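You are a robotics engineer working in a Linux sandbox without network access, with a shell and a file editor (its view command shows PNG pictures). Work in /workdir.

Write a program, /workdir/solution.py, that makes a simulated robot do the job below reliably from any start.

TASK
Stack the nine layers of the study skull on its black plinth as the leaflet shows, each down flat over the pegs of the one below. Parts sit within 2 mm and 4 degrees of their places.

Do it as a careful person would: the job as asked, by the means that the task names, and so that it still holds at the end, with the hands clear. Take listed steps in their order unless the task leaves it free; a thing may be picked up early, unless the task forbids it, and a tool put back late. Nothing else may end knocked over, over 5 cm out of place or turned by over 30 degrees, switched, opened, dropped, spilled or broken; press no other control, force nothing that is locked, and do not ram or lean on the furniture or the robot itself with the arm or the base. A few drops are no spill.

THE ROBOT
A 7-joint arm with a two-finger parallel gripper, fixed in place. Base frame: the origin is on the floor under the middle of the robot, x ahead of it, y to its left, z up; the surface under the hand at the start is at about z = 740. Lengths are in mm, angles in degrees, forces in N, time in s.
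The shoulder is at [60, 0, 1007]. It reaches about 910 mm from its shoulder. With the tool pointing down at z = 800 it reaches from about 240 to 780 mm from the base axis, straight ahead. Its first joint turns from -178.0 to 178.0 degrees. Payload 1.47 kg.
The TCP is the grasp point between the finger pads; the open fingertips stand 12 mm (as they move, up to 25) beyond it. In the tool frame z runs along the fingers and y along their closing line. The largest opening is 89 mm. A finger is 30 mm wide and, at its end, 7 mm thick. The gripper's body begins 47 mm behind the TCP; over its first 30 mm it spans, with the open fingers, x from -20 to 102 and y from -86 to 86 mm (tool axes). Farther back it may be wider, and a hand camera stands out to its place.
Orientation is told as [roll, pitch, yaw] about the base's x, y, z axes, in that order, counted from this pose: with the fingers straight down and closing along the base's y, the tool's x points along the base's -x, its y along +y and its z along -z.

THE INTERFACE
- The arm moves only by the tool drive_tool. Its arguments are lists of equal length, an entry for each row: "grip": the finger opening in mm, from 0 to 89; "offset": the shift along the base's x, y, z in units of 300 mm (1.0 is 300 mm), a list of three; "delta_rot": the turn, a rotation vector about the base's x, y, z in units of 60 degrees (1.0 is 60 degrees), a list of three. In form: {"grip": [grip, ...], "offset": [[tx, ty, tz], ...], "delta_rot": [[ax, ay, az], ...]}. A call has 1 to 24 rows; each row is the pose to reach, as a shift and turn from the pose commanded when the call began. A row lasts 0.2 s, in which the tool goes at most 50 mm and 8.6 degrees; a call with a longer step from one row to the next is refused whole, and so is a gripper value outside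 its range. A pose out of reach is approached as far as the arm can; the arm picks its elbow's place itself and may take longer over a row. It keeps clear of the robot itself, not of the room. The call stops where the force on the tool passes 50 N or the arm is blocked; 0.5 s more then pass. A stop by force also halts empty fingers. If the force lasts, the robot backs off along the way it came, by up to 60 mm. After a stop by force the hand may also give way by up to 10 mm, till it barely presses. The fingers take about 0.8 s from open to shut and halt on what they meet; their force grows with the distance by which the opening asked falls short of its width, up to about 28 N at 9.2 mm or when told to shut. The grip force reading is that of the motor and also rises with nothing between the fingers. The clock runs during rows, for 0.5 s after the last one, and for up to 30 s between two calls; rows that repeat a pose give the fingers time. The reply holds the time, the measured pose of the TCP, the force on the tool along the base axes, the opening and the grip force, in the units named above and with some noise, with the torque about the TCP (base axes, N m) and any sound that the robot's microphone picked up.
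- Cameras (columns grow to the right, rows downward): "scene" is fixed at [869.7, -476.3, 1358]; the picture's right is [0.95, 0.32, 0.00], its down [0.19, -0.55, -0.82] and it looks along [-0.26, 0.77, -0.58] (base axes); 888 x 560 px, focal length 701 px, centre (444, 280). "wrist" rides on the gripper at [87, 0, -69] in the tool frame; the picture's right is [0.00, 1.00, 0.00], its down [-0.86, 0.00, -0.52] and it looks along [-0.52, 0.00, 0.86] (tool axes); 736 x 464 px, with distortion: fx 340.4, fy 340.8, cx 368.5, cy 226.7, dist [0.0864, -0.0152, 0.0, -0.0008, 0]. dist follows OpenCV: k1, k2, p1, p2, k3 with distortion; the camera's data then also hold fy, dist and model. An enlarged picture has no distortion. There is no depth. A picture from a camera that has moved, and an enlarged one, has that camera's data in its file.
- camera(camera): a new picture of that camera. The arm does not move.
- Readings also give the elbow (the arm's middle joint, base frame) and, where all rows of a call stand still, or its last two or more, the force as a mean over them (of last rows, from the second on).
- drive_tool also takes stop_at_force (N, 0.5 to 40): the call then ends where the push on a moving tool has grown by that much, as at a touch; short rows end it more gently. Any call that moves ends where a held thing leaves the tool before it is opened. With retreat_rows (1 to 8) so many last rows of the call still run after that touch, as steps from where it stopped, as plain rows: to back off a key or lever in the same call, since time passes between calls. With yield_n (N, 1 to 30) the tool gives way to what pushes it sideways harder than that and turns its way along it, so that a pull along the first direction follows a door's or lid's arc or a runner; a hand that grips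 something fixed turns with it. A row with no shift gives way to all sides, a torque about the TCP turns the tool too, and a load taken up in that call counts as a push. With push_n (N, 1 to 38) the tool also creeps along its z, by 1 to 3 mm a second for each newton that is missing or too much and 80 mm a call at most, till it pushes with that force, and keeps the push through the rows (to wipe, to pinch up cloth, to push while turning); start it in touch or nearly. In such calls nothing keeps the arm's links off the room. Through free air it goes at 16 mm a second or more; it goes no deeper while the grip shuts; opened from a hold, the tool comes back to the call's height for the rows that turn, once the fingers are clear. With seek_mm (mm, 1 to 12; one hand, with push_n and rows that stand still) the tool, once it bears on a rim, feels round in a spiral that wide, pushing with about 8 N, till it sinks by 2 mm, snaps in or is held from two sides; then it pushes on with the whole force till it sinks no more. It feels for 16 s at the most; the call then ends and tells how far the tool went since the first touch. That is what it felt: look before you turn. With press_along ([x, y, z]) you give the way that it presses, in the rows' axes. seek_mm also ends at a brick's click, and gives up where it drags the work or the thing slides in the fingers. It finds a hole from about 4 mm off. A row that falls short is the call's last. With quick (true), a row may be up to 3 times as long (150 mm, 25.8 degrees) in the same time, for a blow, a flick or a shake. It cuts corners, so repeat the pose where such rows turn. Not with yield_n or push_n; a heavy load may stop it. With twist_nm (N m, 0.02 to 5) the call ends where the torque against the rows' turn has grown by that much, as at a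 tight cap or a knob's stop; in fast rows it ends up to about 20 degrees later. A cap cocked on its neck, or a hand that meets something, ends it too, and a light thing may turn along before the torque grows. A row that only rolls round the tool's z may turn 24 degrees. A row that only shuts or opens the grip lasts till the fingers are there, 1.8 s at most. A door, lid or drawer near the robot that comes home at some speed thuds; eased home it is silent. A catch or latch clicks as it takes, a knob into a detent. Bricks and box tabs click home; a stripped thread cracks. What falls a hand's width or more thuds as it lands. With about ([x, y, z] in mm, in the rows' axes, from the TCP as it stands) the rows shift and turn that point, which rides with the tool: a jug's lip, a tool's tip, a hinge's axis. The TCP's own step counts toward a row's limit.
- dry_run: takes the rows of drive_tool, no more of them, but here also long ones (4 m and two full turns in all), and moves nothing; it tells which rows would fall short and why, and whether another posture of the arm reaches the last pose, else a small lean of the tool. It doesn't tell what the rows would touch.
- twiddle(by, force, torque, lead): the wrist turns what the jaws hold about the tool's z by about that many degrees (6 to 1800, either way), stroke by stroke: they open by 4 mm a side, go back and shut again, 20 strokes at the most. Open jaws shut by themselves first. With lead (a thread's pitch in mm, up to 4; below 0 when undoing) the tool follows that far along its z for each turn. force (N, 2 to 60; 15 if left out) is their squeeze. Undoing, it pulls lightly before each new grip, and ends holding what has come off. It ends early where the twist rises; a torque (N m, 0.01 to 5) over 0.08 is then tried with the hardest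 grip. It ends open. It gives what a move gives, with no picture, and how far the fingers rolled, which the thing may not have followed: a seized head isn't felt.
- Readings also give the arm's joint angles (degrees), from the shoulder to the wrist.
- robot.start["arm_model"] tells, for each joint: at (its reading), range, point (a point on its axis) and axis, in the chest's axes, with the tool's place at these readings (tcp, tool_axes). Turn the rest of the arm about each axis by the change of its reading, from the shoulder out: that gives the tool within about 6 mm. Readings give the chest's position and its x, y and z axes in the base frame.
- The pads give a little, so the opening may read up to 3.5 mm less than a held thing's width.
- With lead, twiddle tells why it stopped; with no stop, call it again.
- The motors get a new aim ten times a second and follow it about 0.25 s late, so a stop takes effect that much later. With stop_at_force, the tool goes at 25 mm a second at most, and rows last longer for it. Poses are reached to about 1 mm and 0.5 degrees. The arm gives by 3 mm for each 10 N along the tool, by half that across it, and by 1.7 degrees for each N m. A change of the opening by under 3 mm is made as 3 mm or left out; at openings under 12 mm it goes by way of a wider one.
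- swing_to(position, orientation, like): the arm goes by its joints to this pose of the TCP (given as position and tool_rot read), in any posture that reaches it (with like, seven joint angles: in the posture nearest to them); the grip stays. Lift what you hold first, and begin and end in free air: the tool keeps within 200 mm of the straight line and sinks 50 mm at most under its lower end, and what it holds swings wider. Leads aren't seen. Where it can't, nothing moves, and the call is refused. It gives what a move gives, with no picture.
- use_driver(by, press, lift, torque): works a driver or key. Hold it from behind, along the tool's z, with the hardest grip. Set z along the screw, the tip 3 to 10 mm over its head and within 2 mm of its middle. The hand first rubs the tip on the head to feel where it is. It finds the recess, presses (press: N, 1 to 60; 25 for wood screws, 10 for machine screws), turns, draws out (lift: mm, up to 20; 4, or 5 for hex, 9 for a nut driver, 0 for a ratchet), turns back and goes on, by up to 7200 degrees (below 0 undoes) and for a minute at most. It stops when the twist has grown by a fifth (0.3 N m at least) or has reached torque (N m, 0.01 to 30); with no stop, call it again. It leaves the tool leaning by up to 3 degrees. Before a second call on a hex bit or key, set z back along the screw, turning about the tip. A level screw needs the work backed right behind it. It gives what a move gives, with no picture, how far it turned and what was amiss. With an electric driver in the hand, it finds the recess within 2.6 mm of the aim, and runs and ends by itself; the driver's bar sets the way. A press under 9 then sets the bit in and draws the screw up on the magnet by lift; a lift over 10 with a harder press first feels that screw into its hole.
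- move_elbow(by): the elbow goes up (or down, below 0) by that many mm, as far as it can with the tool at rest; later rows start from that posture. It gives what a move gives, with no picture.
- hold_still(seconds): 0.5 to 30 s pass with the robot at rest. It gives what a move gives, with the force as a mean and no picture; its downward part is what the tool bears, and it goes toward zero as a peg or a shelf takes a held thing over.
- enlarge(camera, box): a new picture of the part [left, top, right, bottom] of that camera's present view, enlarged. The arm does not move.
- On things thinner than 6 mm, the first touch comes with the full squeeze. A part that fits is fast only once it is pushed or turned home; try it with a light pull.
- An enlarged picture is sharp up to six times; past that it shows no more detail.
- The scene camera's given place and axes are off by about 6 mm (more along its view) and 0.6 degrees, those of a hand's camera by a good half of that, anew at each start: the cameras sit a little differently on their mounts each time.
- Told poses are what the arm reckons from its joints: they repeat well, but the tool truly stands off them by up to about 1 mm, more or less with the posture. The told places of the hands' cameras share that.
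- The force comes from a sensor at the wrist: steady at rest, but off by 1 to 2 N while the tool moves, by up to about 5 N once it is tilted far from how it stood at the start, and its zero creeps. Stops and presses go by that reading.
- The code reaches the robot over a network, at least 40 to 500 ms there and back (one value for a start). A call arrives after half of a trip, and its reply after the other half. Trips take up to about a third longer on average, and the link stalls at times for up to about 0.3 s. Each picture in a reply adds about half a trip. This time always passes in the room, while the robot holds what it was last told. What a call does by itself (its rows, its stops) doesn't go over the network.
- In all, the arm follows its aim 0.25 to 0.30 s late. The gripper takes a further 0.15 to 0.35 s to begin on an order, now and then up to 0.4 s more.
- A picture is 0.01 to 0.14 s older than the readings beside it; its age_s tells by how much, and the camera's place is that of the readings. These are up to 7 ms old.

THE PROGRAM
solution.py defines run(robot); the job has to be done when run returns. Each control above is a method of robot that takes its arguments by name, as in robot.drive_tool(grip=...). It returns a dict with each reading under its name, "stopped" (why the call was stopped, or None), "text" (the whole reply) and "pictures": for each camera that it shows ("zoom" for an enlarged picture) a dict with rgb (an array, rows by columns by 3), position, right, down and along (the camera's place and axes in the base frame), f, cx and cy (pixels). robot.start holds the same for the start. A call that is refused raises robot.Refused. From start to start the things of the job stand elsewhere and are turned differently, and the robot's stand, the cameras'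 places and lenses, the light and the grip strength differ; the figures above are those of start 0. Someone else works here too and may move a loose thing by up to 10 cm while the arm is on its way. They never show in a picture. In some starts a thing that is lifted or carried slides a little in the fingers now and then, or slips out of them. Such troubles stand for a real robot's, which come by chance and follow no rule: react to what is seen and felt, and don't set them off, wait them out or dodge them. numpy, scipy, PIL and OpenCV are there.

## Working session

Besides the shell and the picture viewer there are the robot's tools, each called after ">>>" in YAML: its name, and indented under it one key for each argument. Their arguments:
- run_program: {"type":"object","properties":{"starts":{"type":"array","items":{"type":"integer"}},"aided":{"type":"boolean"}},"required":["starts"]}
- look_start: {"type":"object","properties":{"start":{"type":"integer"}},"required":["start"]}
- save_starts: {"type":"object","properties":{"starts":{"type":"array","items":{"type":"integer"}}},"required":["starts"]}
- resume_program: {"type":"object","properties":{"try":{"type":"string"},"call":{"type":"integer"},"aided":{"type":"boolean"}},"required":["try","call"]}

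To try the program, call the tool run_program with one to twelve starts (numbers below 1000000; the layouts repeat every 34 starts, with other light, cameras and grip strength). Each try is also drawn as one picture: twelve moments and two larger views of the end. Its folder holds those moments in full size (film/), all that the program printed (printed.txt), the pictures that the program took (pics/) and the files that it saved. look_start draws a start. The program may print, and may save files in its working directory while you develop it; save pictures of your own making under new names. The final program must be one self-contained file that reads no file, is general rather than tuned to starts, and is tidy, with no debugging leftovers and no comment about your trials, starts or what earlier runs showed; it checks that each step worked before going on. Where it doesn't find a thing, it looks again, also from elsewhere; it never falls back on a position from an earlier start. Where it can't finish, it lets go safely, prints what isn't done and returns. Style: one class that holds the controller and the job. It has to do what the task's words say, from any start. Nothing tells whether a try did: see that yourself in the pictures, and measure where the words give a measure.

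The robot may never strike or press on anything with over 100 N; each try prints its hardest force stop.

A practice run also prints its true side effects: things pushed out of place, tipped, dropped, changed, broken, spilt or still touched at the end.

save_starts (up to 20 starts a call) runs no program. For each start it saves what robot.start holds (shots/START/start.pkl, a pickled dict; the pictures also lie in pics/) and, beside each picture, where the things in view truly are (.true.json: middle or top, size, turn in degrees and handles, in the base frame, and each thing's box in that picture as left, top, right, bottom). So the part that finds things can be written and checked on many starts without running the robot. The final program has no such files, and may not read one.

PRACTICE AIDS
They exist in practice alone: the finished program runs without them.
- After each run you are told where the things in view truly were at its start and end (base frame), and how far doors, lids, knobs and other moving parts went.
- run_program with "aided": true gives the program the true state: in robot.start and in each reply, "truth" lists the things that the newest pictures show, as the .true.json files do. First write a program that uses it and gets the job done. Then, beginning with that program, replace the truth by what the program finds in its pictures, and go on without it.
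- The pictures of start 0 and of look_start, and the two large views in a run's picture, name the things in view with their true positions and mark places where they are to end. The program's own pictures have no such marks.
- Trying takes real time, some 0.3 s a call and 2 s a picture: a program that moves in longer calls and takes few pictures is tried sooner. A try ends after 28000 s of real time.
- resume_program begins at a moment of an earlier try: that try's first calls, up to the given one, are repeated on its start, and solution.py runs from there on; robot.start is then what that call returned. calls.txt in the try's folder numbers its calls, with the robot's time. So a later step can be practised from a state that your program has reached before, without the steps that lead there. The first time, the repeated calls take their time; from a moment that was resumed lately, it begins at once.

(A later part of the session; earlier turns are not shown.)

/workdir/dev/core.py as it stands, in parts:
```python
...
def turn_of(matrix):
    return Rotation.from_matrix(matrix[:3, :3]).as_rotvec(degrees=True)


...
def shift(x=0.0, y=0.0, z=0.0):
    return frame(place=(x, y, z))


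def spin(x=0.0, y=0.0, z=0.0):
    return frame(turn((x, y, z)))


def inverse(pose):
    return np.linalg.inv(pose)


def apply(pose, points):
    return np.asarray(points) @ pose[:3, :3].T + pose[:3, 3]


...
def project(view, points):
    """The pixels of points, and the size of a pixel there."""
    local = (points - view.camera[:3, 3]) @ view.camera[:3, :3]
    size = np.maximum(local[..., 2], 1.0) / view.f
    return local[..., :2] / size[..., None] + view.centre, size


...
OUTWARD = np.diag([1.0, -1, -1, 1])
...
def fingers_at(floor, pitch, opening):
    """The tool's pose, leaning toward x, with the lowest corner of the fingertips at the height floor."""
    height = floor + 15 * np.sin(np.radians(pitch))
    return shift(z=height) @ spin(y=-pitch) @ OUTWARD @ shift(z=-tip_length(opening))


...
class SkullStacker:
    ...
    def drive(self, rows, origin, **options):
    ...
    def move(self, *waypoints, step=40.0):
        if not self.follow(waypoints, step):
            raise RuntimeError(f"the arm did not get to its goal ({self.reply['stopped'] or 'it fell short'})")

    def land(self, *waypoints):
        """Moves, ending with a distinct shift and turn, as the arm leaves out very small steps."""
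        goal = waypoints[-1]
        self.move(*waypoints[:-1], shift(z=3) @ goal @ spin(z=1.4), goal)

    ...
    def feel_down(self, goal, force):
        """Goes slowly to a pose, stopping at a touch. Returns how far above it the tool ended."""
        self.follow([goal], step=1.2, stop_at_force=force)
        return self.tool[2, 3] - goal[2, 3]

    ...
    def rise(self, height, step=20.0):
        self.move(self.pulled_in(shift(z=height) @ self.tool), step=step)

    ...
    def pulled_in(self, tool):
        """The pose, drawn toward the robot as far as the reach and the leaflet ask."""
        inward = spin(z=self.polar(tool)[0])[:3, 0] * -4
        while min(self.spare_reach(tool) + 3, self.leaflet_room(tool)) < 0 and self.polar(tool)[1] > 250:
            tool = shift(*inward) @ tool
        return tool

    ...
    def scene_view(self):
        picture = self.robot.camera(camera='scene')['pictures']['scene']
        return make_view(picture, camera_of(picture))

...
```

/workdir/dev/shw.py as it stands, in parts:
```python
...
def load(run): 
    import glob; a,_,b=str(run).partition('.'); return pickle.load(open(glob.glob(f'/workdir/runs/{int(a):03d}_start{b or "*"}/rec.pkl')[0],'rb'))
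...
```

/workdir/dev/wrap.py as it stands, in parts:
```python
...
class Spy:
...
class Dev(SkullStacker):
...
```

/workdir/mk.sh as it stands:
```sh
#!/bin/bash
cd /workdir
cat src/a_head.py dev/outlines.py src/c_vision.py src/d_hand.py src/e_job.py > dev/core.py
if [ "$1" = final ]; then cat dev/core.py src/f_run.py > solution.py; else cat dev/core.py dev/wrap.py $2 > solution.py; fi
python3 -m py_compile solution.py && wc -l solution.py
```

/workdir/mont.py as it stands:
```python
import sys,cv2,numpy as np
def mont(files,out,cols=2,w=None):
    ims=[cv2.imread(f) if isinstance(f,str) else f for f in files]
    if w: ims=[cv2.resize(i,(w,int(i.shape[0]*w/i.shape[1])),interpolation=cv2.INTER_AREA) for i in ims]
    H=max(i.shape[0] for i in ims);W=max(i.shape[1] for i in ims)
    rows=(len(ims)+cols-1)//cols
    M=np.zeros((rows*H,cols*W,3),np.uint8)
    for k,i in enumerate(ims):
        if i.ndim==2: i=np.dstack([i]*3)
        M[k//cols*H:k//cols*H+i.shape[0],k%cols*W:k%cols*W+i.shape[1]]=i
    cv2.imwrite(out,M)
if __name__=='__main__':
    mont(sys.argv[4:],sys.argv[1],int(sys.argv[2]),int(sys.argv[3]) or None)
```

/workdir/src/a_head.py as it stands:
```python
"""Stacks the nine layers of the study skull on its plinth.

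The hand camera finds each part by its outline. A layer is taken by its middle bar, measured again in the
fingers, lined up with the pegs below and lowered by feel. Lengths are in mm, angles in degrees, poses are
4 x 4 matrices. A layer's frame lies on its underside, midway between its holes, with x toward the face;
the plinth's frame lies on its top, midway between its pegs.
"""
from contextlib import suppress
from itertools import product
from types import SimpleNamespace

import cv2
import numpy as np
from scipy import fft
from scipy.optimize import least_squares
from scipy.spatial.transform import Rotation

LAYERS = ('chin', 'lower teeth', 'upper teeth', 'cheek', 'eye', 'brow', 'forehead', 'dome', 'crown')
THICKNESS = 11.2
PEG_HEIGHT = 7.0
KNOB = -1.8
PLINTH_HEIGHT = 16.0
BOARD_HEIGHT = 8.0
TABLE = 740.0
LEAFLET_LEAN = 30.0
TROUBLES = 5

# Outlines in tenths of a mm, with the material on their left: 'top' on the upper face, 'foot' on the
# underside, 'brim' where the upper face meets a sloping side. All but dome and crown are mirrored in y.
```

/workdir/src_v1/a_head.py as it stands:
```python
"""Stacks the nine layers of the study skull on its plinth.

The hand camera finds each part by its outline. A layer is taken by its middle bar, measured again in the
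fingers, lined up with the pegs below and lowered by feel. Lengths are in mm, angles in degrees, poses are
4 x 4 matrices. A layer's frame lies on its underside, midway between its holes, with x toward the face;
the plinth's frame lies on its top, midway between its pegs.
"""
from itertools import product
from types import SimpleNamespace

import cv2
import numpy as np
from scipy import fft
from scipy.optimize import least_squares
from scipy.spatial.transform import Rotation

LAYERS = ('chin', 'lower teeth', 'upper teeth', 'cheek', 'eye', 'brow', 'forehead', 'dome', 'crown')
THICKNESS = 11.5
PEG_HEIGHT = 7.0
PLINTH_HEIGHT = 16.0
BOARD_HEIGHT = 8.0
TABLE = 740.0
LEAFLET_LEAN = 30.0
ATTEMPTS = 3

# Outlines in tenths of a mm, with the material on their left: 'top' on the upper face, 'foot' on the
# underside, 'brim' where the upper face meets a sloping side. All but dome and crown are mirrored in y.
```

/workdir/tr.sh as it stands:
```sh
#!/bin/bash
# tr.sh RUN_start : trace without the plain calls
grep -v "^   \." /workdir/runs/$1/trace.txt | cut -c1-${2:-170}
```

```bash
cd /workdir && cat dev/shw.py dev/lean.py; grep -h MOUNT runs/011_start1/trace.txt runs/012_*/trace.txt; sed -n 268,296p src/e_job.py; cat dev/outlines.py | cut -c1-200 | tail -22
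```

```text
import sys,pickle; sys.path[:0]=['/workdir','/workdir/dev']
from core import *
from mont import mont
MOD={n:layer_model(n) for n in LAYERS}; MOD['plinth']=plinth_model()
def load(run): 
    import glob; a,_,b=str(run).partition('.'); return pickle.load(open(glob.glob(f'/workdir/runs/{int(a):03d}_start{b or "*"}/rec.pkl')[0],'rb'))
def view_of(r):
    rgb=cv2.imdecode(r['pic'],1); v=make_view(dict(rgb=rgb,f=r['f'],cx=r['centre'][0],cy=r['centre'][1]),r['camera']); v.free=cv2.imdecode(r['free'],0); return rgb,v
def show(r,tag=''):
    rgb,v=view_of(r); im=rgb[...,::-1].copy(); m=MOD[r['name']]
    cv2.drawContours(im,cv2.findContours(v.free,cv2.RETR_LIST,cv2.CHAIN_APPROX_SIMPLE)[0],-1,(255,100,0),1)
    P=r['found'] if r['found'] is not None else r['guess']
    f=fit(v,m,P,(.01,.01,.01,.01),(.8,))
    eye=apply(inverse(P),v.camera[:3,3]); ray=m[:,:3]-eye; sl=(ray[:,:2]*m[:,3:5]).sum(1)/-ray[:,2]
    for pts,col in ((m[(sl>=m[:,5])&(sl<=m[:,6]),:3],(0,0,255)),(getattr(f,'points',np.zeros((0,3))),(0,200,0))):
        for p in project(v,apply(P,pts))[0]: cv2.circle(im,tuple(np.round(p.clip(-999,1999)*16).astype(int).tolist()),18,col,-1,cv2.LINE_AA,4)
    cv2.putText(im,f"{tag} {r['who']} {r['name']} {f.support:.2f}",(5,20),0,.6,(255,0,255),2); return im
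if __name__=='__main__':
    ims=[]
    for a in sys.argv[1:]:
        if '.' in a: R=load(a); run=a
        else: ims.append(show(R[int(a)],run+':'+a))
    mont(ims,'/workdir/a.png',3 if len(ims)>4 else 2,600 if len(ims)>4 else 736)
import sys,glob; sys.path[:0]=['/workdir','/workdir/dev']
from shw import *
CX={'chin':9.2,'lower teeth':12.5,'upper teeth':-3.5,'cheek':2.9,'eye':-12.1,'brow':.4,'forehead':-14.1,'dome':.4,'crown':-4.2,'plinth':7}
for run in sys.argv[1:]:
    R=load(run); S={}
    for r in R:
        if r['who']=='is_seated' and r['found'] is not None and (r['name']!='crown' or 'crown' not in S): S[r['name']]=r['found']
    T=R[-1]['truth']; base=levelled(S['chin'])
    print(run,'seen ',' '.join('%5.1f,%4.1f,%4.1f|'%(*(o:=inverse(base@seat(k))@S[n])[:2,3],heading(o[:3,0])) for k,n in enumerate(LAYERS) if n in S))
    if T:
        P=shift(*T['plinth']['centre'][:2],756)@spin(z=T['plinth']['yaw']-90)@shift(-7)
        print(run,'truth',' '.join('%5.1f,%4.1f,%4.1f|'%(*(apply(inverse(P@seat(k)),T[n]['centre'])[:2]-[CX[n],0]),wrap(T[n]['yaw']-T['plinth']['yaw'])) for k,n in enumerate(LAYERS) if n in S))
MOUNT [0.88, -1.39, -0.0][0.2, 0.34, -0.26]
MOUNT [1.23, 1.4, 0.0][-0.25, 0.32, -0.72]
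MOUNT [1.23, 1.4, -3.6][-0.25, 0.32, -0.72]
MOUNT [3.18, -1.64, 0.0][0.18, 0.43, -0.04]
MOUNT [3.18, -1.64, -3.06][0.18, 0.43, -0.04]
MOUNT [0.06, -3.52, -0.0][-0.1, -0.22, -0.12]
MOUNT [0.06, -3.52, -3.33][-0.1, -0.22, -0.12]
MOUNT [2.5, -0.74, -0.0][-0.14, -0.34, -0.39]
MOUNT [2.5, -0.74, -2.86][-0.14, -0.34, -0.39]
MOUNT [5.86, 1.92, 0.0][-0.27, 0.18, 0.28]
MOUNT [5.86, 1.92, -2.4][-0.27, 0.18, 0.28]
MOUNT [-0.07, 0.3, -0.0][0.26, -0.19, 0.51]
MOUNT [-0.07, 0.3, -0.78][0.26, -0.19, 0.51]
            model = self.models[name]
            for guess in search(view, marks_of(name, model), plane, 480, range(0, 360, 5), 2.5, 4):
                found = fit(view, model, guess, (10, 4, 4, 10), (6, 3, 2, 1.5))
                if found.score > best[name]:
                    best[name], self.places[name] = found.score, found.pose

    def find_leaflet(self):
        """Finds the leaflet that stands behind the plinth, to keep the hand off it."""
        first = self.robot.start['pictures']['scene']
        plane = spin(z=heading(self.places['plinth'][:3, 3])) @ shift(700, 0, TABLE)
        for get_view in (lambda: make_view(first, camera_of(first)), self.scene_view, self.look):
            view = get_view()
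            for guess in search(view, marks_of('leaflet', None), plane, 500, range(-80, 81, 2), 10, 8):
                found = fit(view, self.models['leaflet'], guess @ spin(y=LEAFLET_LEAN - 90), (40, 10, 1, 5),
                            (60, 30, 15, 8, 4))
                if found.score > 0.62:
                    self.places['leaflet'] = found.pose
                    return

    def calibrate(self):
        """Finds how the hand camera truly sits, but for its height, by looking at one layer from several sides."""
        def stations(name):
            azimuth = self.polar(self.places[name])[0]
            middle = shift(*self.places[name][:2, 3], TABLE + BOARD_HEIGHT + THICKNESS) @ spin(z=azimuth)
            return [middle @ spin(z=roll) @ shift(x, y, z) @ OUTWARD for roll, x, y, z in (
                (-20, 40, 0, 170), (-50, 0, 50, 95), (-135, 0, 0, 70), (50, 0, -50, 95), (135, 0, 0, 70))]

        def misses(values):
            error, pose = (frame(turn(v[3:]), v[:3]) for v in (values[:6], values[6:]))
            -36,376 -85,375 -132,368 -214,363 -279,351 -380,312 -462,249 -485,226""",
        top="""-70,315 -7,314 42,308 103,290 149,265 192,228 207,206 210,190 210,133 207,105 194,86 179,76 159,71 -169,71
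            -418,70 -441,80 -457,96 -465,122 -462,143 -452,162 -434,186 -405,213 -361,246 -301,275 -229,299 -174,306
            -125,305 -70,315""",
        foot="""390,1 381,43 387,92 384,124 363,250 354,276 345,288 332,292 304,285 284,290 197,349 152,367 65,396 -7,411
            -157,427 -204,425 -266,419 -320,408 -369,392 -424,368 -470,343 -529,300 -561,270 -592,236 -636,164
            -650,128 -661,88 -672,31 -671,4"""),
    'dome': dict(
        top="""-37,-70 225,-70 247,-74 265,-86 274,-98 280,-115 279,-137 273,-150 253,-178 218,-201 187,-216 157,-226
            110,-231 38,-221 10,-213 -38,-192 -78,-164 -92,-144 -95,-125 -93,-107 -76,-82 -59,-73 -37,-69; 105,232
            173,224 193,217 225,200 270,162 281,134 280,116 276,102 264,85 241,72 71,72 -50,72 -67,74 -85,83 -97,98
            -105,117 -104,139 -96,156 -81,172 0,210 57,227 104,233""",
        foot="""-456,-17 -451,-58 -434,-117 -394,-192 -366,-229 -341,-254 -284,-296 -215,-330 -128,-358 -47,-367 1,-364
            25,-374 99,-375 155,-368 200,-358 241,-343 280,-321 312,-300 362,-254 401,-197 429,-142 443,-86 449,-49
            452,23 447,73 438,116 426,148 404,194 380,234 316,300 280,324 246,343 172,367 79,378 14,377 -26,363
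            -68,369 -154,356 -261,310 -290,294 -358,237 -382,210 -407,176 -426,138 -441,99 -452,55 -456,-17"""),
    'crown': dict(
        foot="""-28,292 -77,284 -153,260 -174,245 -196,243 -222,224 -241,220 -288,193 -330,157 -371,100 -384,66 -390,26
            -387,-44 -377,-78 -366,-105 -351,-131 -322,-167 -284,-199 -245,-219 -225,-227 -202,-226 -187,-243
            -114,-274 -64,-285 10,-292 61,-285 96,-274 135,-256 183,-224 218,-183 249,-126 269,-75 274,-33 273,40
            263,93 239,151 223,177 195,212 142,255 99,277 78,283 27,291 -27,293"""),
}
```

```bash
cd /workdir && python3 dev/shw.py 12.12 5 8 9 && echo ok
```

```text
ok
```

View /workdir/a.png

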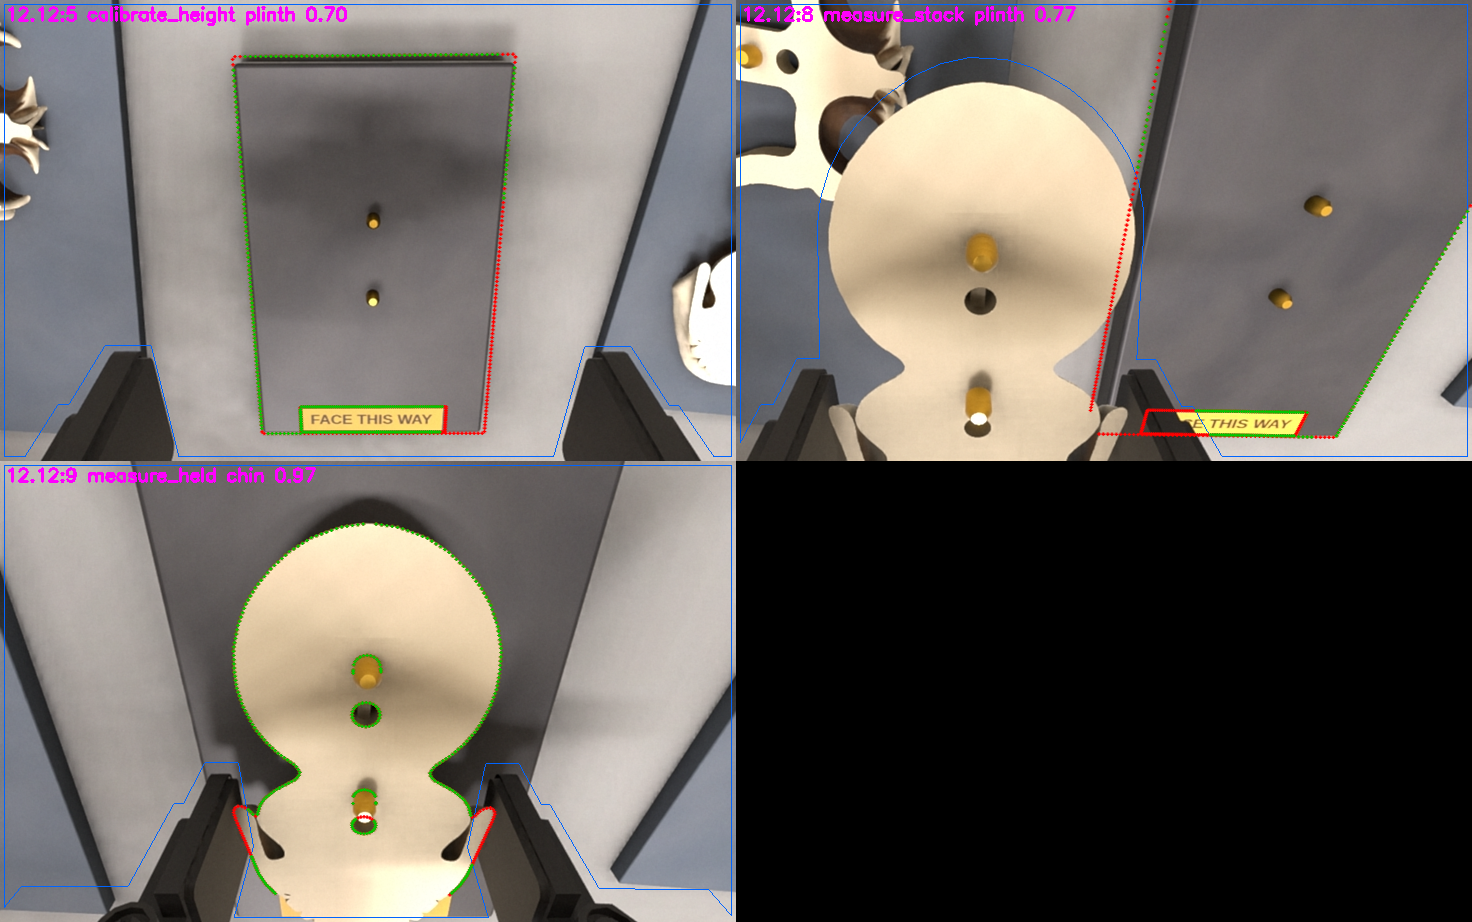

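```bash
cd /workdir && grep -A22 "PICK upper" runs/011_start1/trace.txt | cut -c1-200 | head -40; ls runs/011_start1/pics | head -5; ls runs/012_start1/pics | head -5; ls runs/012_start1/ runs/012_start1/film; cat > dev/t1.py <<'E'
import sys; sys.path[:0]=['/workdir','/workdir/dev']
from shw import *
for run in ('12.12','12.1','12.19','12.5','12.22','12.33'):
    R=load(run)
    for i,r in enumerate(R):
        if r['name']=='plinth' and r['found'] is not None and i<12:
            T=r['truth']['plinth']; P=shift(*T['centre'][:2],756)@spin(z=T['yaw']-90)@shift(-7)
            o=inverse(P)@r['found']
            print(run,i,r['who'],'eye',apply(inverse(r['found']),r['camera'][:3,3]).round(),'err',o[:3,3].round(1),turn_of(o).round(1))
E
python3 dev/t1.py
```

```text
PICK upper teeth
   . 78 drive 21 178.5 [856.5, 88.2, 818.0] [-0.8, 35.5, -135.2] F [0.3, -0.2, -0.6] w 22.3 q [-3, 66, 10, 52, 25, 41, -62]  mean force: [0.33, -0.18, -0.57]
 M 16 sight upper teeth sup 0.95 sc 0.76 vs guess [1.22, 2.09, -1.17][0.27, 0.19, 0.34] z 742.77 tilt 0.30
 HOLD x 24.0 pitch 36 open 22 cost 48.2 firm True direct False r/roll [801.  40.]
   . 80 drive 4 180.3 [856.6, 85.6, 790.1] [-0.3, 36.1, -134.8] F [0.2, -0.2, -0.5] w 22.3 q [-4, 68, 11, 52, 25, 38, -64]  mean force: [0.33, -0.1, -0.43]
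   . 81 drive 4 181.8 [856.8, 85.7, 789.8] [-0.4, 35.7, -134.4] F [0.3, -0.4, -0.7] w 22.3 q [-4, 69, 11, 50, 25, 39, -64]  mean force: [0.32, -0.18, -0.6]
   . 82 drive 15 184.6 [857.2, 85.7, 784.0] [-0.3, 35.8, -134.4] F [0.5, -0.1, 0.2] w 22.3 q [-4, 70, 11, 50, 25, 39, -64] stopped in row 11: the force on the tool changed by as much as was asked; the
 feel_down left 9.11 xy [ 0.42 -0.09]
   . 83 drive 1 185.4 [857.2, 85.7, 784.0] [-0.3, 35.8, -134.3] F [0.4, -0.1, -0.2] w 22.3 q [-4, 69, 11, 50, 25, 39, -64]  mean force: [0.42, -0.2, -0.11]
TROUBLE
   . 84 drive 6 187.2 [856.8, 85.7, 808.7] [-0.3, 35.8, -134.3] F [0.3, -0.2, -0.8] w 22.3 q [-4, 66, 11, 51, 25, 40, -63]  mean force: [0.28, -0.19, -0.63]
PICK upper teeth
   . 85 drive 15 190.9 [877.0, 107.8, 825.6] [0.0, 29.9, -174.2] F [0.3, -0.3, -0.6] w 18.4 q [14, 68, -15, 46, 18, 37, -5]  mean force: [0.32, -0.22, -0.64]
 M 17 sight upper teeth sup 0.95 sc 0.69 vs guess [0.36, 0.86, -0.04][0.15, -0.03, -0.12] z 742.73 tilt 0.21
 HOLD x 8 pitch 30 open 18 cost 76.6 firm False direct False r/roll [824.  -2.]
   . 87 drive 4 192.6 [876.9, 107.2, 798.3] [0.1, 29.8, -174.2] F [0.3, -0.2, -0.8] w 18.4 q [14, 71, -15, 45, 18, 35, -5]  mean force: [0.42, -0.33, -0.58]
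   . 88 drive 4 194.0 [877.2, 106.7, 798.2] [-0.1, 29.7, -174.5] F [0.2, 0.0, -0.5] w 18.4 q [14, 72, -14, 45, 18, 35, -5]  mean force: [0.35, -0.17, -0.52]
   . 89 drive 15 197.7 [877.4, 106.7, 784.0] [-0.1, 29.7, -174.5] F [0.4, 0.1, -0.7] w 18.4 q [14, 73, -14, 44, 18, 34, -5]  mean force: [0.37, 0.01, -0.62]
 feel_down left 0.57 xy [ 0.22 -0.16]
   . 90 drive 1 199.1 [877.4, 106.7, 784.0] [-0.1, 29.7, -174.5] F [0.4, 0.0, -0.7] w 6.0 q [14, 73, -14, 44, 18, 34, -5]  mean force: [0.36, -0.01, -0.57]
   . 91 drive 6 201.0 [877.0, 106.7, 798.2] [-0.1, 29.7, -174.5] F [0.5, -0.1, -1.2] w 6.0 q [14, 71, -14, 45, 18, 35, -5]  mean force: [0.38, -0.21, -1.22]
SET ASIDE
   . 92 drive 12 204.8 [675.7, 78.3, 809.6] [-0.3, 29.9, 177.1] F [0.4, -0.4, -1.0] w 6.0 q [30, 31, -20, 118, 23, 3, -5]  mean force: [0.44, -0.2, -1.15]
   . 93 drive 22 209.8 [676.2, 77.7, 785.4] [-0.4, 30.0, 177.1] F [0.0, -1.1, 2.1] w 6.0 q [26, 34, -16, 118, 24, 0, -6]  
   . 94 drive 7 211.2 [676.2, 77.7, 785.4] [-0.4, 30.2, 177.0] F [0.7, -0.2, -0.4] w 6.0 q [26, 34, -16, 118, 24, 0, -6] stopped in row 4: the force on the tool changed by as much as was asked; the co
 feel_down left 8.17 xy [ 0.5 -0.6]
   . 95 drive 1 212.4 [676.0, 77.8, 785.4] [-0.1, 29.8, 177.7] F [0.6, -0.2, -0.6] w 18.0 q [26, 34, -16, 118, 24, 0, -6]  mean force: [0.51, -0.21, -0.45]
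   . 96 drive 6 214.2 [675.5, 77.7, 802.4] [-0.1, 29.8, 177.7] F [0.6, -0.2, -0.8] w 18.0 q [28, 32, -18, 118, 23, 2, -6]  mean force: [0.54, -0.24, -0.62]
PICK upper teeth
   . 97 drive 22 219.3 [695.5, 91.5, 841.6] [-5.3, -2.5, 64.1] F [0.3, -0.2, -0.7] w 20.8 q [43, 47, -47, 86, 38, 57, 103]  
   . 98 drive 9 221.7 [700.1, 95.2, 813.9] [0.4, -0.2, 37.3] F [0.4, -0.3, -0.6] w 20.8 q [39, 55, -47, 77, 41, 66, 130]  mean force: [0.27, -0.31, -0.53]
 M 18 sight upper teeth sup 0.96 sc 0.82 vs guess [0.27, 0.49, 0.41][-0.3, -0.82, 0.37] z 744.63 tilt 0.54
 HOLD x -20.0 pitch 0 open 20 cost 1.8 firm True direct True r/roll [ 647. -151.]
   . 100 drive 4 223.4 [699.8, 93.9, 787.5] [0.1, 0.6, 37.4] F [0.3, -0.3, -0.6] w 20.8 q [38, 57, -46, 76, 42, 64, 130]  mean force: [0.28, -0.3, -0.63]
   . 101 drive 4 224.9 [700.0, 95.0, 787.9] [0.1, 0.3, 37.6] F [0.4, -0.2, -0.5] w 20.8 q [38, 57, -46, 77, 42, 64, 130]  mean force: [0.35, -0.19, -0.57]
   . 102 drive 4 226.3 [701.0, 94.3, 786.9] [0.6, 0.7, 37.5] F [0.3, -0.4, -0.7] w 20.8 q [38, 58, -46, 76, 42, 65, 130]  mean force: [0.32, -0.19, -0.77]
   . 103 drive 15 229.9 [700.3, 94.7, 773.0] [0.3, 0.5, 37.8] F [0.4, -0.1, -0.5] w 20.8 q [38, 58, -45, 76, 42, 63, 129]  mean force: [0.33, -0.08, -0.56]
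 feel_down left 0.57 xy [0.18 0.21]
   . 104 drive 1 231.4 [700.2, 94.8, 773.0] [0.2, 0.1, 37.8] F [0.6, -0.3, -0.5] w 13.9 q [39, 59, -46, 77, 44, 63, 128]  mean force: [0.33, -0.24, -0.56]
   . 105 drive 6 233.2 [699.8, 94.9, 788.1] [0.2, 0.2, 37.8] F [0.3, -0.2, -1.4] w 13.9 q [39, 57, -47, 77, 43, 64, 129]  mean force: [0.23, -0.26, -1.37]
000_scene.json
000_scene.png
000_wrist.json
000_wrist.png
008_zoom.json
000_scene.json
000_scene.png
000_wrist.json
000_wrist.png
008_zoom.json
runs/012_start1/:
calls.txt
film
film.png
pics
printed.txt
rec.pkl
solution.py
trace.txt

runs/012_start1/film:
00_0s.png
01_21s.png
02_46s.png
03_66s.png
04_86s.png
05_104s.png
06_118s.png
07_139s.png
08_166s.png
09_195s.png
10_239s.png
11_276s.png
12.12 5 calibrate_height eye [-78.  -4. 223.] err [-4.6 -1.2 -3.1] [ 0.1 -1.5  0.5]
12.12 8 measure_stack eye [ -68. -115.  153.] err [-3.1 -2.7  0. ] [-0. -0. -0.]
12.12 11 measure_stack eye [ -68. -118.  153.] err [-2.9 -2.9  0. ] [-0. -0. -0.]
12.1 5 calibrate_height eye [ 80.   3. 217.] err [-2.3  0.4 -3.6] [-0.   0.2  0.3]
12.1 8 measure_stack eye [109. 117. 154.] err [-2.  -0.9  0. ] [-0.   0.   0.4]
12.1 11 measure_stack eye [108. 115. 155.] err [-2.1 -0.9  0. ] [-0.   0.   0.4]
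12.19 5 calibrate_height eye [-67.  -2. 218.] err [-1.4  0.5 -3.3] [ 0.  -2.  -0.1]
12.19 8 measure_stack eye [-67. 110. 153.] err [0.9 1.  0. ] [-0.  -0.  -0.4]
12.19 11 is_seated eye [-77.  -1. 217.] err [ 1.5  0.4 -0. ] [ 0.3 -0.2  0. ]
12.5 5 calibrate_height eye [ 80.  -0. 217.] err [-1.3  0.  -0.8] [-0.2  0.1 -0.3]
12.5 8 measure_stack eye [ 108. -117.  150.] err [-1.3  1.6  0. ] [ 0.   0.  -0.3]
12.5 11 is_seated eye [ 78.  -0. 213.] err [-1.4  0.1  0.7] [-0.2 -0.  -0.3]
12.22 5 calibrate_height eye [ 80.  -1. 220.] err [ 0.3 -0.1 -2.9] [-0.3  0.3  0.6]
12.22 8 measure_stack eye [112. 119. 152.] err [ 0.  -0.5  0. ] [-0.   0.   0.7]
12.22 11 is_seated eye [ 79.  -0. 216.] err [-0.5  0.2  0.3] [-0.4  0.1  0.6]
12.33 5 calibrate_height eye [ 74.   4. 217.] err [ 0.6  0.4 -2.4] [ 0.1  0.2 -0.3]
12.33 8 measure_stack eye [114. 114. 154.] err [-0.1 -0.3  0. ] [-0.   0.  -0.2]
12.33 11 is_seated eye [ 82.  -4. 216.] err [0.2 0.5 0.7] [-0.2  0.  -0.4]
```

```bash
cd /workdir && python3 - <<'E'
import cv2,numpy as np
a=cv2.imread('runs/011_start1/pics/000_wrist.png').astype(float);b=cv2.imread('runs/012_start1/pics/000_wrist.png').astype(float)
print(np.abs(a-b).mean(), cv2.phaseCorrelate(a[...,1],b[...,1]))
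E
cat runs/011_start1/pics/000_wrist.json | head -c 700; echo; cat runs/012_start1/pics/000_wrist.json | head -c 700; echo; ./tr.sh 011_start1 | head -16; ./tr.sh 012_start1 | head -16; diff <(grep -A28 "def calibrate(" runs/011_start1/solution.py | head -30) <(grep -A28 "def calibrate(" runs/012_start1/solution.py | head -30); ls dev runs
```

```text
0.001970694340329835 ((1.619003677433284e-05, 5.825362299560766e-05), 0.9999694842797672)
{"position": [369.5, -84.8, 1077.8], "right": [0.001, 1.0, 0.0068], "down": [0.8557, -0.0044, 0.5176], "along": [0.5175, 0.0053, -0.8557], "f": 340.4, "cx": 368.5, "cy": 226.7, "fy": 340.8, "dist": [0.0864, -0.0152, 0.0, -0.0008, 0], "model": "radial", "age_s": 0.049}
{"position": [369.5, -84.8, 1077.8], "right": [0.001, 1.0, 0.0068], "down": [0.8557, -0.0044, 0.5176], "along": [0.5175, 0.0053, -0.8557], "f": 340.4, "cx": 368.5, "cy": 226.7, "fy": 340.8, "dist": [0.0864, -0.0152, 0.0, -0.0008, 0], "model": "radial", "age_s": 0.049}
SURVEY {'plint': 0.72, 'chin': 0.84, 'lower': 0.5, 'upper': 0.95, 'cheek': 0.97, 'eye': 0.56, 'brow': 0.95, 'foreh': 0.5, 'dome': 0.5, 'crown': 0.5}
SURVEY {'plint': 0.72, 'chin': 0.84, 'lower': 0.5, 'upper': 0.95, 'cheek': 0.97, 'eye': 0.58, 'brow': 0.95, 'foreh': 0.5, 'dome': 0.5, 'crown': 0.5}
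SURVEY {'plint': 0.73, 'chin': 0.93, 'lower': 0.98, 'upper': 0.95, 'cheek': 0.97, 'eye': 0.64, 'brow': 0.95, 'foreh': 1.0, 'dome': 0.5, 'crown': 0.99}
SURVEY {'plint': 0.73, 'chin': 0.93, 'lower': 0.98, 'upper': 0.95, 'cheek': 0.97, 'eye': 0.64, 'brow': 0.95, 'foreh': 1.0, 'dome': 0.5, 'crown': 0.99}
SURVEY {'plint': 0.73, 'chin': 0.93, 'lower': 0.98, 'upper': 0.95, 'cheek': 0.97, 'eye': 0.99, 'brow': 0.95, 'foreh': 1.0, 'dome': 0.99, 'crown': 0.99}
LEAFLET [760.82, 396.0, 747.46][23.74, -56.45, 41.86]
 M 0 sight eye sup 0.98 sc 0.98 vs guess [1.91, -1.3, -0.75][-0.57, 0.78, -0.2] z 744.49 tilt 1.03
 M 1 sight eye sup 0.99 sc 0.97 vs guess [1.53, 1.0, 1.46][-0.15, -0.52, -0.06] z 745.93 tilt 0.48
 M 2 sight eye sup 0.93 sc 0.93 vs guess [2.76, -2.34, 0.19][-0.2, 0.01, 0.01] z 746.09 tilt 0.44
 M 3 sight eye sup 0.99 sc 0.99 vs guess [-3.61, 2.29, 0.14][0.2, 0.05, -0.01] z 746.26 tilt 0.54
 M 4 sight eye sup 1.00 sc 0.98 vs guess [-0.78, -2.55, -0.13][-0.11, -0.03, 0.0] z 746.12 tilt 0.48
 M 5 sight eye sup 0.96 sc 0.96 vs guess [2.85, -2.12, 0.26][-0.07, -0.01, -0.06] z 746.36 tilt 0.45
MOUNT [0.88, -1.39, -0.0][0.2, 0.34, -0.26]
PICK chin
 M 6 sight chin sup 0.98 sc 0.98 vs guess [-1.83, 4.97, -0.41][1.25, 0.2, 0.45] z 744.18 tilt 0.62
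 HOLD x 22 pitch 0 open 86 cost 0.0 firm True direct True r/roll [ 616. -140.]
SURVEY {'plint': 0.7, 'chin': 0.87, 'lower': 0.5, 'upper': 0.95, 'cheek': 0.96, 'eye': 0.54, 'brow': 0.95, 'foreh': 0.52, 'dome': 0.5, 'crown': 0.5}
SURVEY {'plint': 0.7, 'chin': 0.87, 'lower': 0.5, 'upper': 0.95, 'cheek': 0.96, 'eye': 0.57, 'brow': 0.95, 'foreh': 0.52, 'dome': 0.5, 'crown': 0.5}
SURVEY {'plint': 0.7, 'chin': 0.94, 'lower': 0.98, 'upper': 0.95, 'cheek': 0.96, 'eye': 0.63, 'brow': 0.95, 'foreh': 1.0, 'dome': 0.5, 'crown': 0.97}
SURVEY {'plint': 0.7, 'chin': 0.94, 'lower': 0.98, 'upper': 0.95, 'cheek': 0.96, 'eye': 0.63, 'brow': 0.95, 'foreh': 1.0, 'dome': 0.5, 'crown': 0.97}
SURVEY {'plint': 0.7, 'chin': 0.94, 'lower': 0.98, 'upper': 0.95, 'cheek': 0.96, 'eye': 0.99, 'brow': 0.95, 'foreh': 1.0, 'dome': 1.0, 'crown': 0.97}
LEAFLET [760.82, 395.99, 747.47][23.74, -56.45, 41.86]
 M 0 sight eye sup 1.00 sc 1.00 vs guess [2.49, -0.7, 0.13][-1.07, 0.51, -0.27] z 746.06 tilt 0.55
 M 1 sight eye sup 0.99 sc 0.98 vs guess [0.98, -0.1, 0.03][-0.05, -0.06, 0.01] z 746.08 tilt 0.48
 M 2 sight eye sup 0.92 sc 0.92 vs guess [3.23, -2.0, 0.03][-0.19, -0.01, 0.0] z 746.08 tilt 0.44
 M 3 sight eye sup 0.99 sc 0.97 vs guess [-4.77, -0.24, 0.22][0.11, 0.02, -0.01] z 746.34 tilt 0.47
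 M 4 sight eye sup 0.96 sc 0.96 vs guess [2.85, -2.19, -0.02][-0.04, -0.02, -0.06] z 746.29 tilt 0.44
MOUNT [1.23, 1.4, 0.0][-0.25, 0.32, -0.72]
 M 5 calibrate_height plinth sup 0.95 sc 0.95 vs guess [-3.31, -3.53, -2.4][-0.0, 0.19, 0.62] z 752.40 tilt 0.19
MOUNT [1.23, 1.4, -3.6][-0.25, 0.32, -0.72]
PICK chin
 M 6 sight chin sup 0.98 sc 0.98 vs guess [-2.14, 5.17, 3.43][1.17, 0.02, 0.85] z 748.44 tilt 0.81
2c2
<         """Finds how the hand camera truly sits, by looking at one layer from several sides."""
---
>         """Finds how the hand camera truly sits, but for its height, by looking at one layer from several sides."""
6,8c6,7
<             return [middle @ spin(z=roll) @ shift(x, y, z) @ spin(y=-pitch) @ OUTWARD
<                     for roll, x, y, z, pitch in ((0, -30, 0, 130, 30), (-50, 0, 50, 95, 0), (-135, 0, 0, 70, 0),
<                                                  (-20, 40, 0, 170, 0), (50, 0, -50, 95, 0), (135, 0, 0, 70, 0))]
---
>             return [middle @ spin(z=roll) @ shift(x, y, z) @ OUTWARD for roll, x, y, z in (
>                 (-20, 40, 0, 170), (-50, 0, 50, 95), (-135, 0, 0, 70), (50, 0, -50, 95), (135, 0, 0, 70))]
11,14c10,13
<             mount, pose = (frame(turn(v[3:]), v[:3]) for v in (values[:6], values[6:]))
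<             seen = [(apply(inverse(camera @ mount) @ first @ pose, found.points) * found.planes).sum(1)
<                     + 0.15 * found.size for camera, found in sightings]
<             return np.concatenate([*seen, values[:6] / [5, 5, 5, 0.5, 0.5, 0.5]])
---
>             error, pose = (frame(turn(v[3:]), v[:3]) for v in (values[:6], values[6:]))
>             seen = [(apply(inverse(tool @ error @ self.camera) @ last @ pose, found.points) * found.planes).sum(1)
>                     + 0.15 * found.size for tool, found in sightings]
>             return np.concatenate([*seen, values[:6] / [5, 5, 0.01, 0.5, 0.5, 0.5]])
25c24
<                 sightings.append((self.tool @ self.told_mount, found))
---
>                 sightings.append((self.tool, found))
27c26
<                 first = self.places[name]
---
>                 last = self.places[name]
29a29
>                     self.mount_error = frame(turn(result.x[3:6]), result.x[:3])
dev:
base.py
build.py
calib0.pkl
calib0.py
calib1.py
collect.py
collect2.py
core.py
crownT.pkl
crownfr.py
export.py
knob.py
leaflets.pkl
lean.py
lines.pkl
ortho.py
outlines.py
pegs.py
plinth.py
show_lines.py
shw.py
t1.py
t_leaf.py
t_leaf2.py
t_parts.py
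t_plan.py
t_search.py
vis.py
wrap.py

runs:
002_start1
004_start0
005_start3
006_start3
007_start3
008_start3
009_start3
010_start3
011_start0
011_start1
011_start19
011_start7
012_start1
012_start12
012_start19
012_start22
012_start33
012_start5
```

View /workdir/runs/012_start1/film.png

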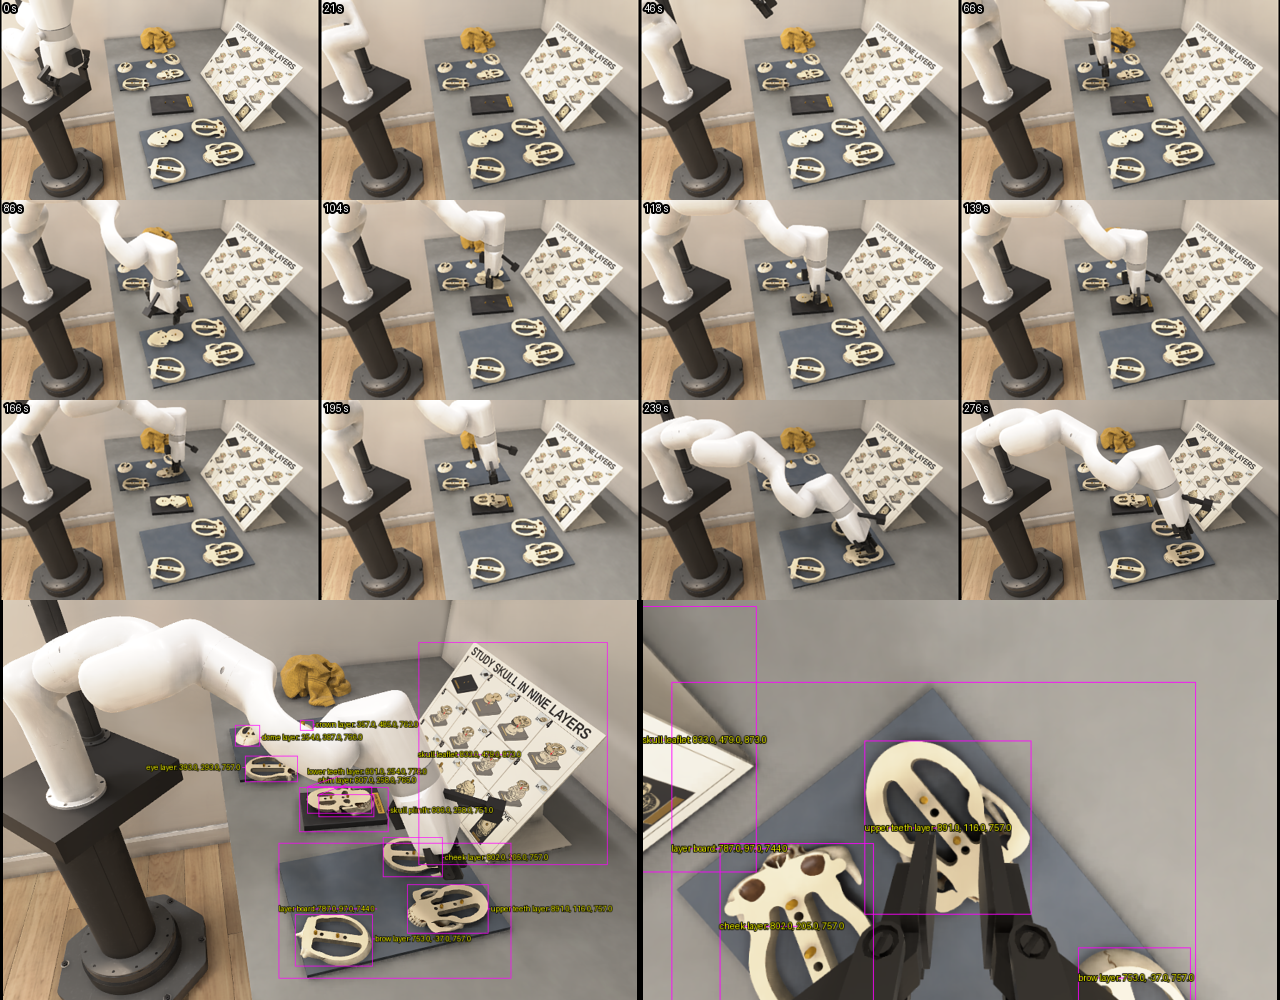

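```bash
cd /workdir && python3 dev/shw.py 12.1 24 25 12.19 55 56 58 59 && echo ok
```

```text
ok
```

View /workdir/a.png

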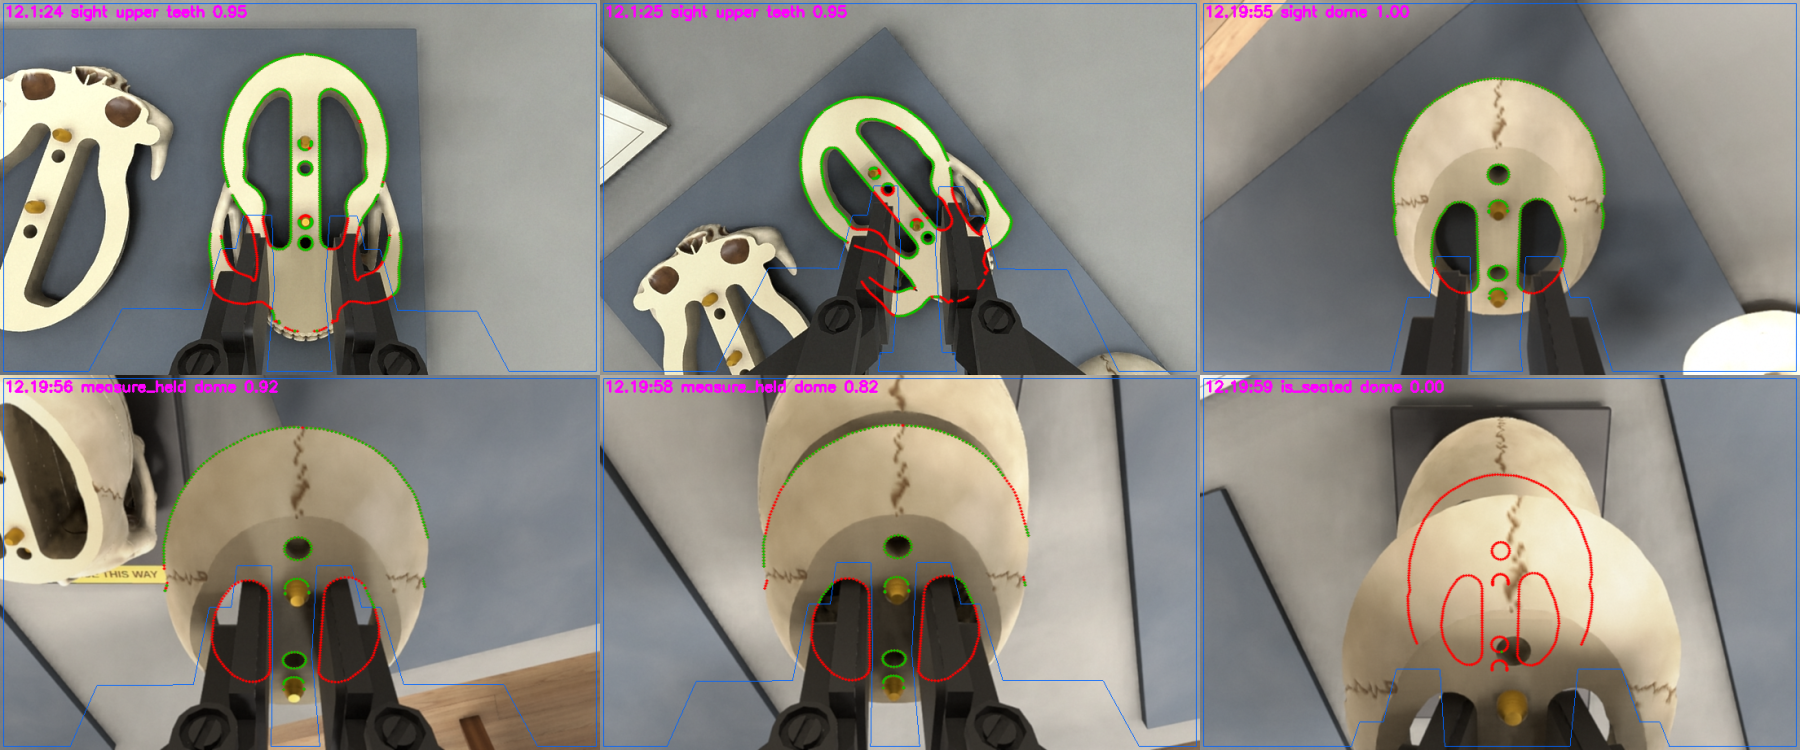

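```bash
cd /workdir && cat > dev/x_tip.py <<'E'

def run(robot):
    spy=Spy(robot); d=Dev(spy); spy.job=d
    P=shift(606,258,756)@spin(z=38)@shift(-62)
    d.rise(50)
    d.opening=18
    d.move(shift(z=120)@P@OUTWARD)
    for op,p in ((18,0),(6,0),(40,0),(18,15),(18,30),(18,42),(6,30),(18,-15)):
        d.opening=op
        T=P@fingers_at(0,p,op)
        d.land(shift(z=20)@T, shift(z=5)@T)
        left=d.feel_down(shift(z=-10)@T,2)
        r=robot.hold_still(seconds=0.6)
        print('open',op,'pitch',p,'w',r['gripper_width'],'z',r['position'][2],'model',round(T[2,3],2),'diff',round(r['position'][2]-T[2,3],2),'F',r['force'],r['tool_rot'])
        d.rise(15)
    # landing: commanded tracking
    d.opening=18
    G=shift(z=60)@P@OUTWARD
    d.move(shift(z=30)@G,G)
    C=G.copy()
    def go(rows):
        nonlocal C
        d.drive(rows,C); C=rows[-1]
        return np.r_[(d.tool-C)[:3,3],turn_of(d.tool[:3,:3]@C[:3,:3].T)].round(2).tolist()
    for i in range(8): print('same', go([shift(z=3)@G@spin(z=1.4),G,G,G]))
    for i in range(4): print('still', go([G,G,G]))
    for i in range(8):
        H=shift(0.3*(i+1),0,0)@G
        print('small x', go([H,H,H]))
    for i in range(4):
        go([shift(z=12)@G]*3)
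        print('slow down', go([shift(z=12-1.2*(k+1))@G for k in range(10)]+[G,G]))
    print(d.reply['text'])
    # finger pictures
    for roll,op in ((0,18),(90,18),(0,60)):
        d.opening=op
        T=shift(800,-150,1050)@spin(z=roll-10)@spin(y=0)@OUTWARD
        T=d.pulled_in(T)
        d.move(T)
        v=d.scene_view(); px=project(v,d.tool[:3,3][None])[0][0]
        robot.enlarge(camera='scene',box=[int(px[0]-90),int(px[1]-80),int(px[0]+90),int(px[1]+50)])
E
./mk.sh dev dev/x_tip.py
```

```text
1161 solution.py
```

>>> run_program:
  starts: [1]
  aided: true

```text
start 1: the program crashed; ended at 4 s after 2 calls; force stops 0; side effects: none; picture: runs/013_start1/film.png
truly, at the start (base frame, mm): skull plinth middle [606.0, 258.0, 751.0], turned 128.0 degrees; chin layer middle [683.0, 75.0, 757.0], turned -44.0 degrees; lower teeth layer middle [493.0, 450.0, 757.0], turned -44.0 degrees; upper teeth layer middle [888.0, 116.0, 757.0], turned -44.0 degrees; cheek layer middle [802.0, 205.0, 757.0], turned 118.0 degrees; eye layer middle [393.0, 293.0, 757.0], turned 122.0 degrees; brow layer middle [753.0, -37.0, 757.0], turned -68.0 degrees; forehead layer middle [425.0, 593.0, 757.0], turned -123.0 degrees; dome layer middle [254.0, 387.0, 756.0], turned -164.0 degrees; crown layer middle [357.0, 485.0, 762.0], turned 32.0 degrees
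truly, at the end (base frame, mm): skull plinth middle [606.0, 258.0, 751.0], turned 128.0 degrees; chin layer middle [683.0, 75.0, 757.0], turned -44.0 degrees; lower teeth layer middle [493.0, 450.0, 757.0], turned -44.0 degrees; upper teeth layer middle [888.0, 116.0, 757.0], turned -44.0 degrees; cheek layer middle [802.0, 205.0, 757.0], turned 118.0 degrees; eye layer middle [393.0, 293.0, 757.0], turned 122.0 degrees; brow layer middle [753.0, -37.0, 757.0], turned -68.0 degrees; forehead layer middle [425.0, 593.0, 757.0], turned -123.0 degrees; dome layer middle [254.0, 387.0, 756.0], turned -164.0 degrees; crown layer middle [357.0, 485.0, 762.0], turned 32.0 degrees; layer board middle [787.0, 97.0, 744.0], turned -44.0 degrees
Traceback (most recent call last):
  File "solution.py", line 1127, in run
    d.move(shift(z=120)@P@OUTWARD)
    ~~~~~~^^^^^^^^^^^^^^^^^^^^^^^^
  File "solution.py", line 517, in move
    raise RuntimeError(f"the arm did not get to its goal ({self.reply['stopped'] or 'it fell short'})")
RuntimeError: the arm did not get to its goal (it fell short)
```

```bash
cd /workdir && cat runs/013_start1/trace.txt | cut -c1-330; sed -i 's/    d.move(shift(z=120)@P@OUTWARD)/    d.straighten_arm(); d.travel(shift(z=120)@P@OUTWARD)/; s/        d.move(T)$/        d.travel(T)/; s/d.rise(50)/d.rise(max(TABLE + 340 - d.tool[2, 3], 0))/' dev/x_tip.py && ./mk.sh dev dev/x_tip.py
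```

```text
   . 1 drive 5 1.7 [455.2, -84.2, 1058.7] [0.4, 0.0, -0.1] F [0.1, 0.1, -0.2] w 88.8 q [-98, -45, 60, 114, 38, 92, 134]  mean force: [-0.07, 0.09, -0.08]
   . 2 drive 21 3.8 [491.4, 23.9, 992.9] [0.2, -0.3, -50.8] F [-0.3, -0.6, 0.1] w 17.6 q [-130, -108, 38, 113, 88, 144, 176]  out of reach, approached as far as the arm can: row 7 (row 7: joint 7 at its end (1 is at the shoulder); short by 5.0 mm and 2.0 degrees)
1161 solution.py
```

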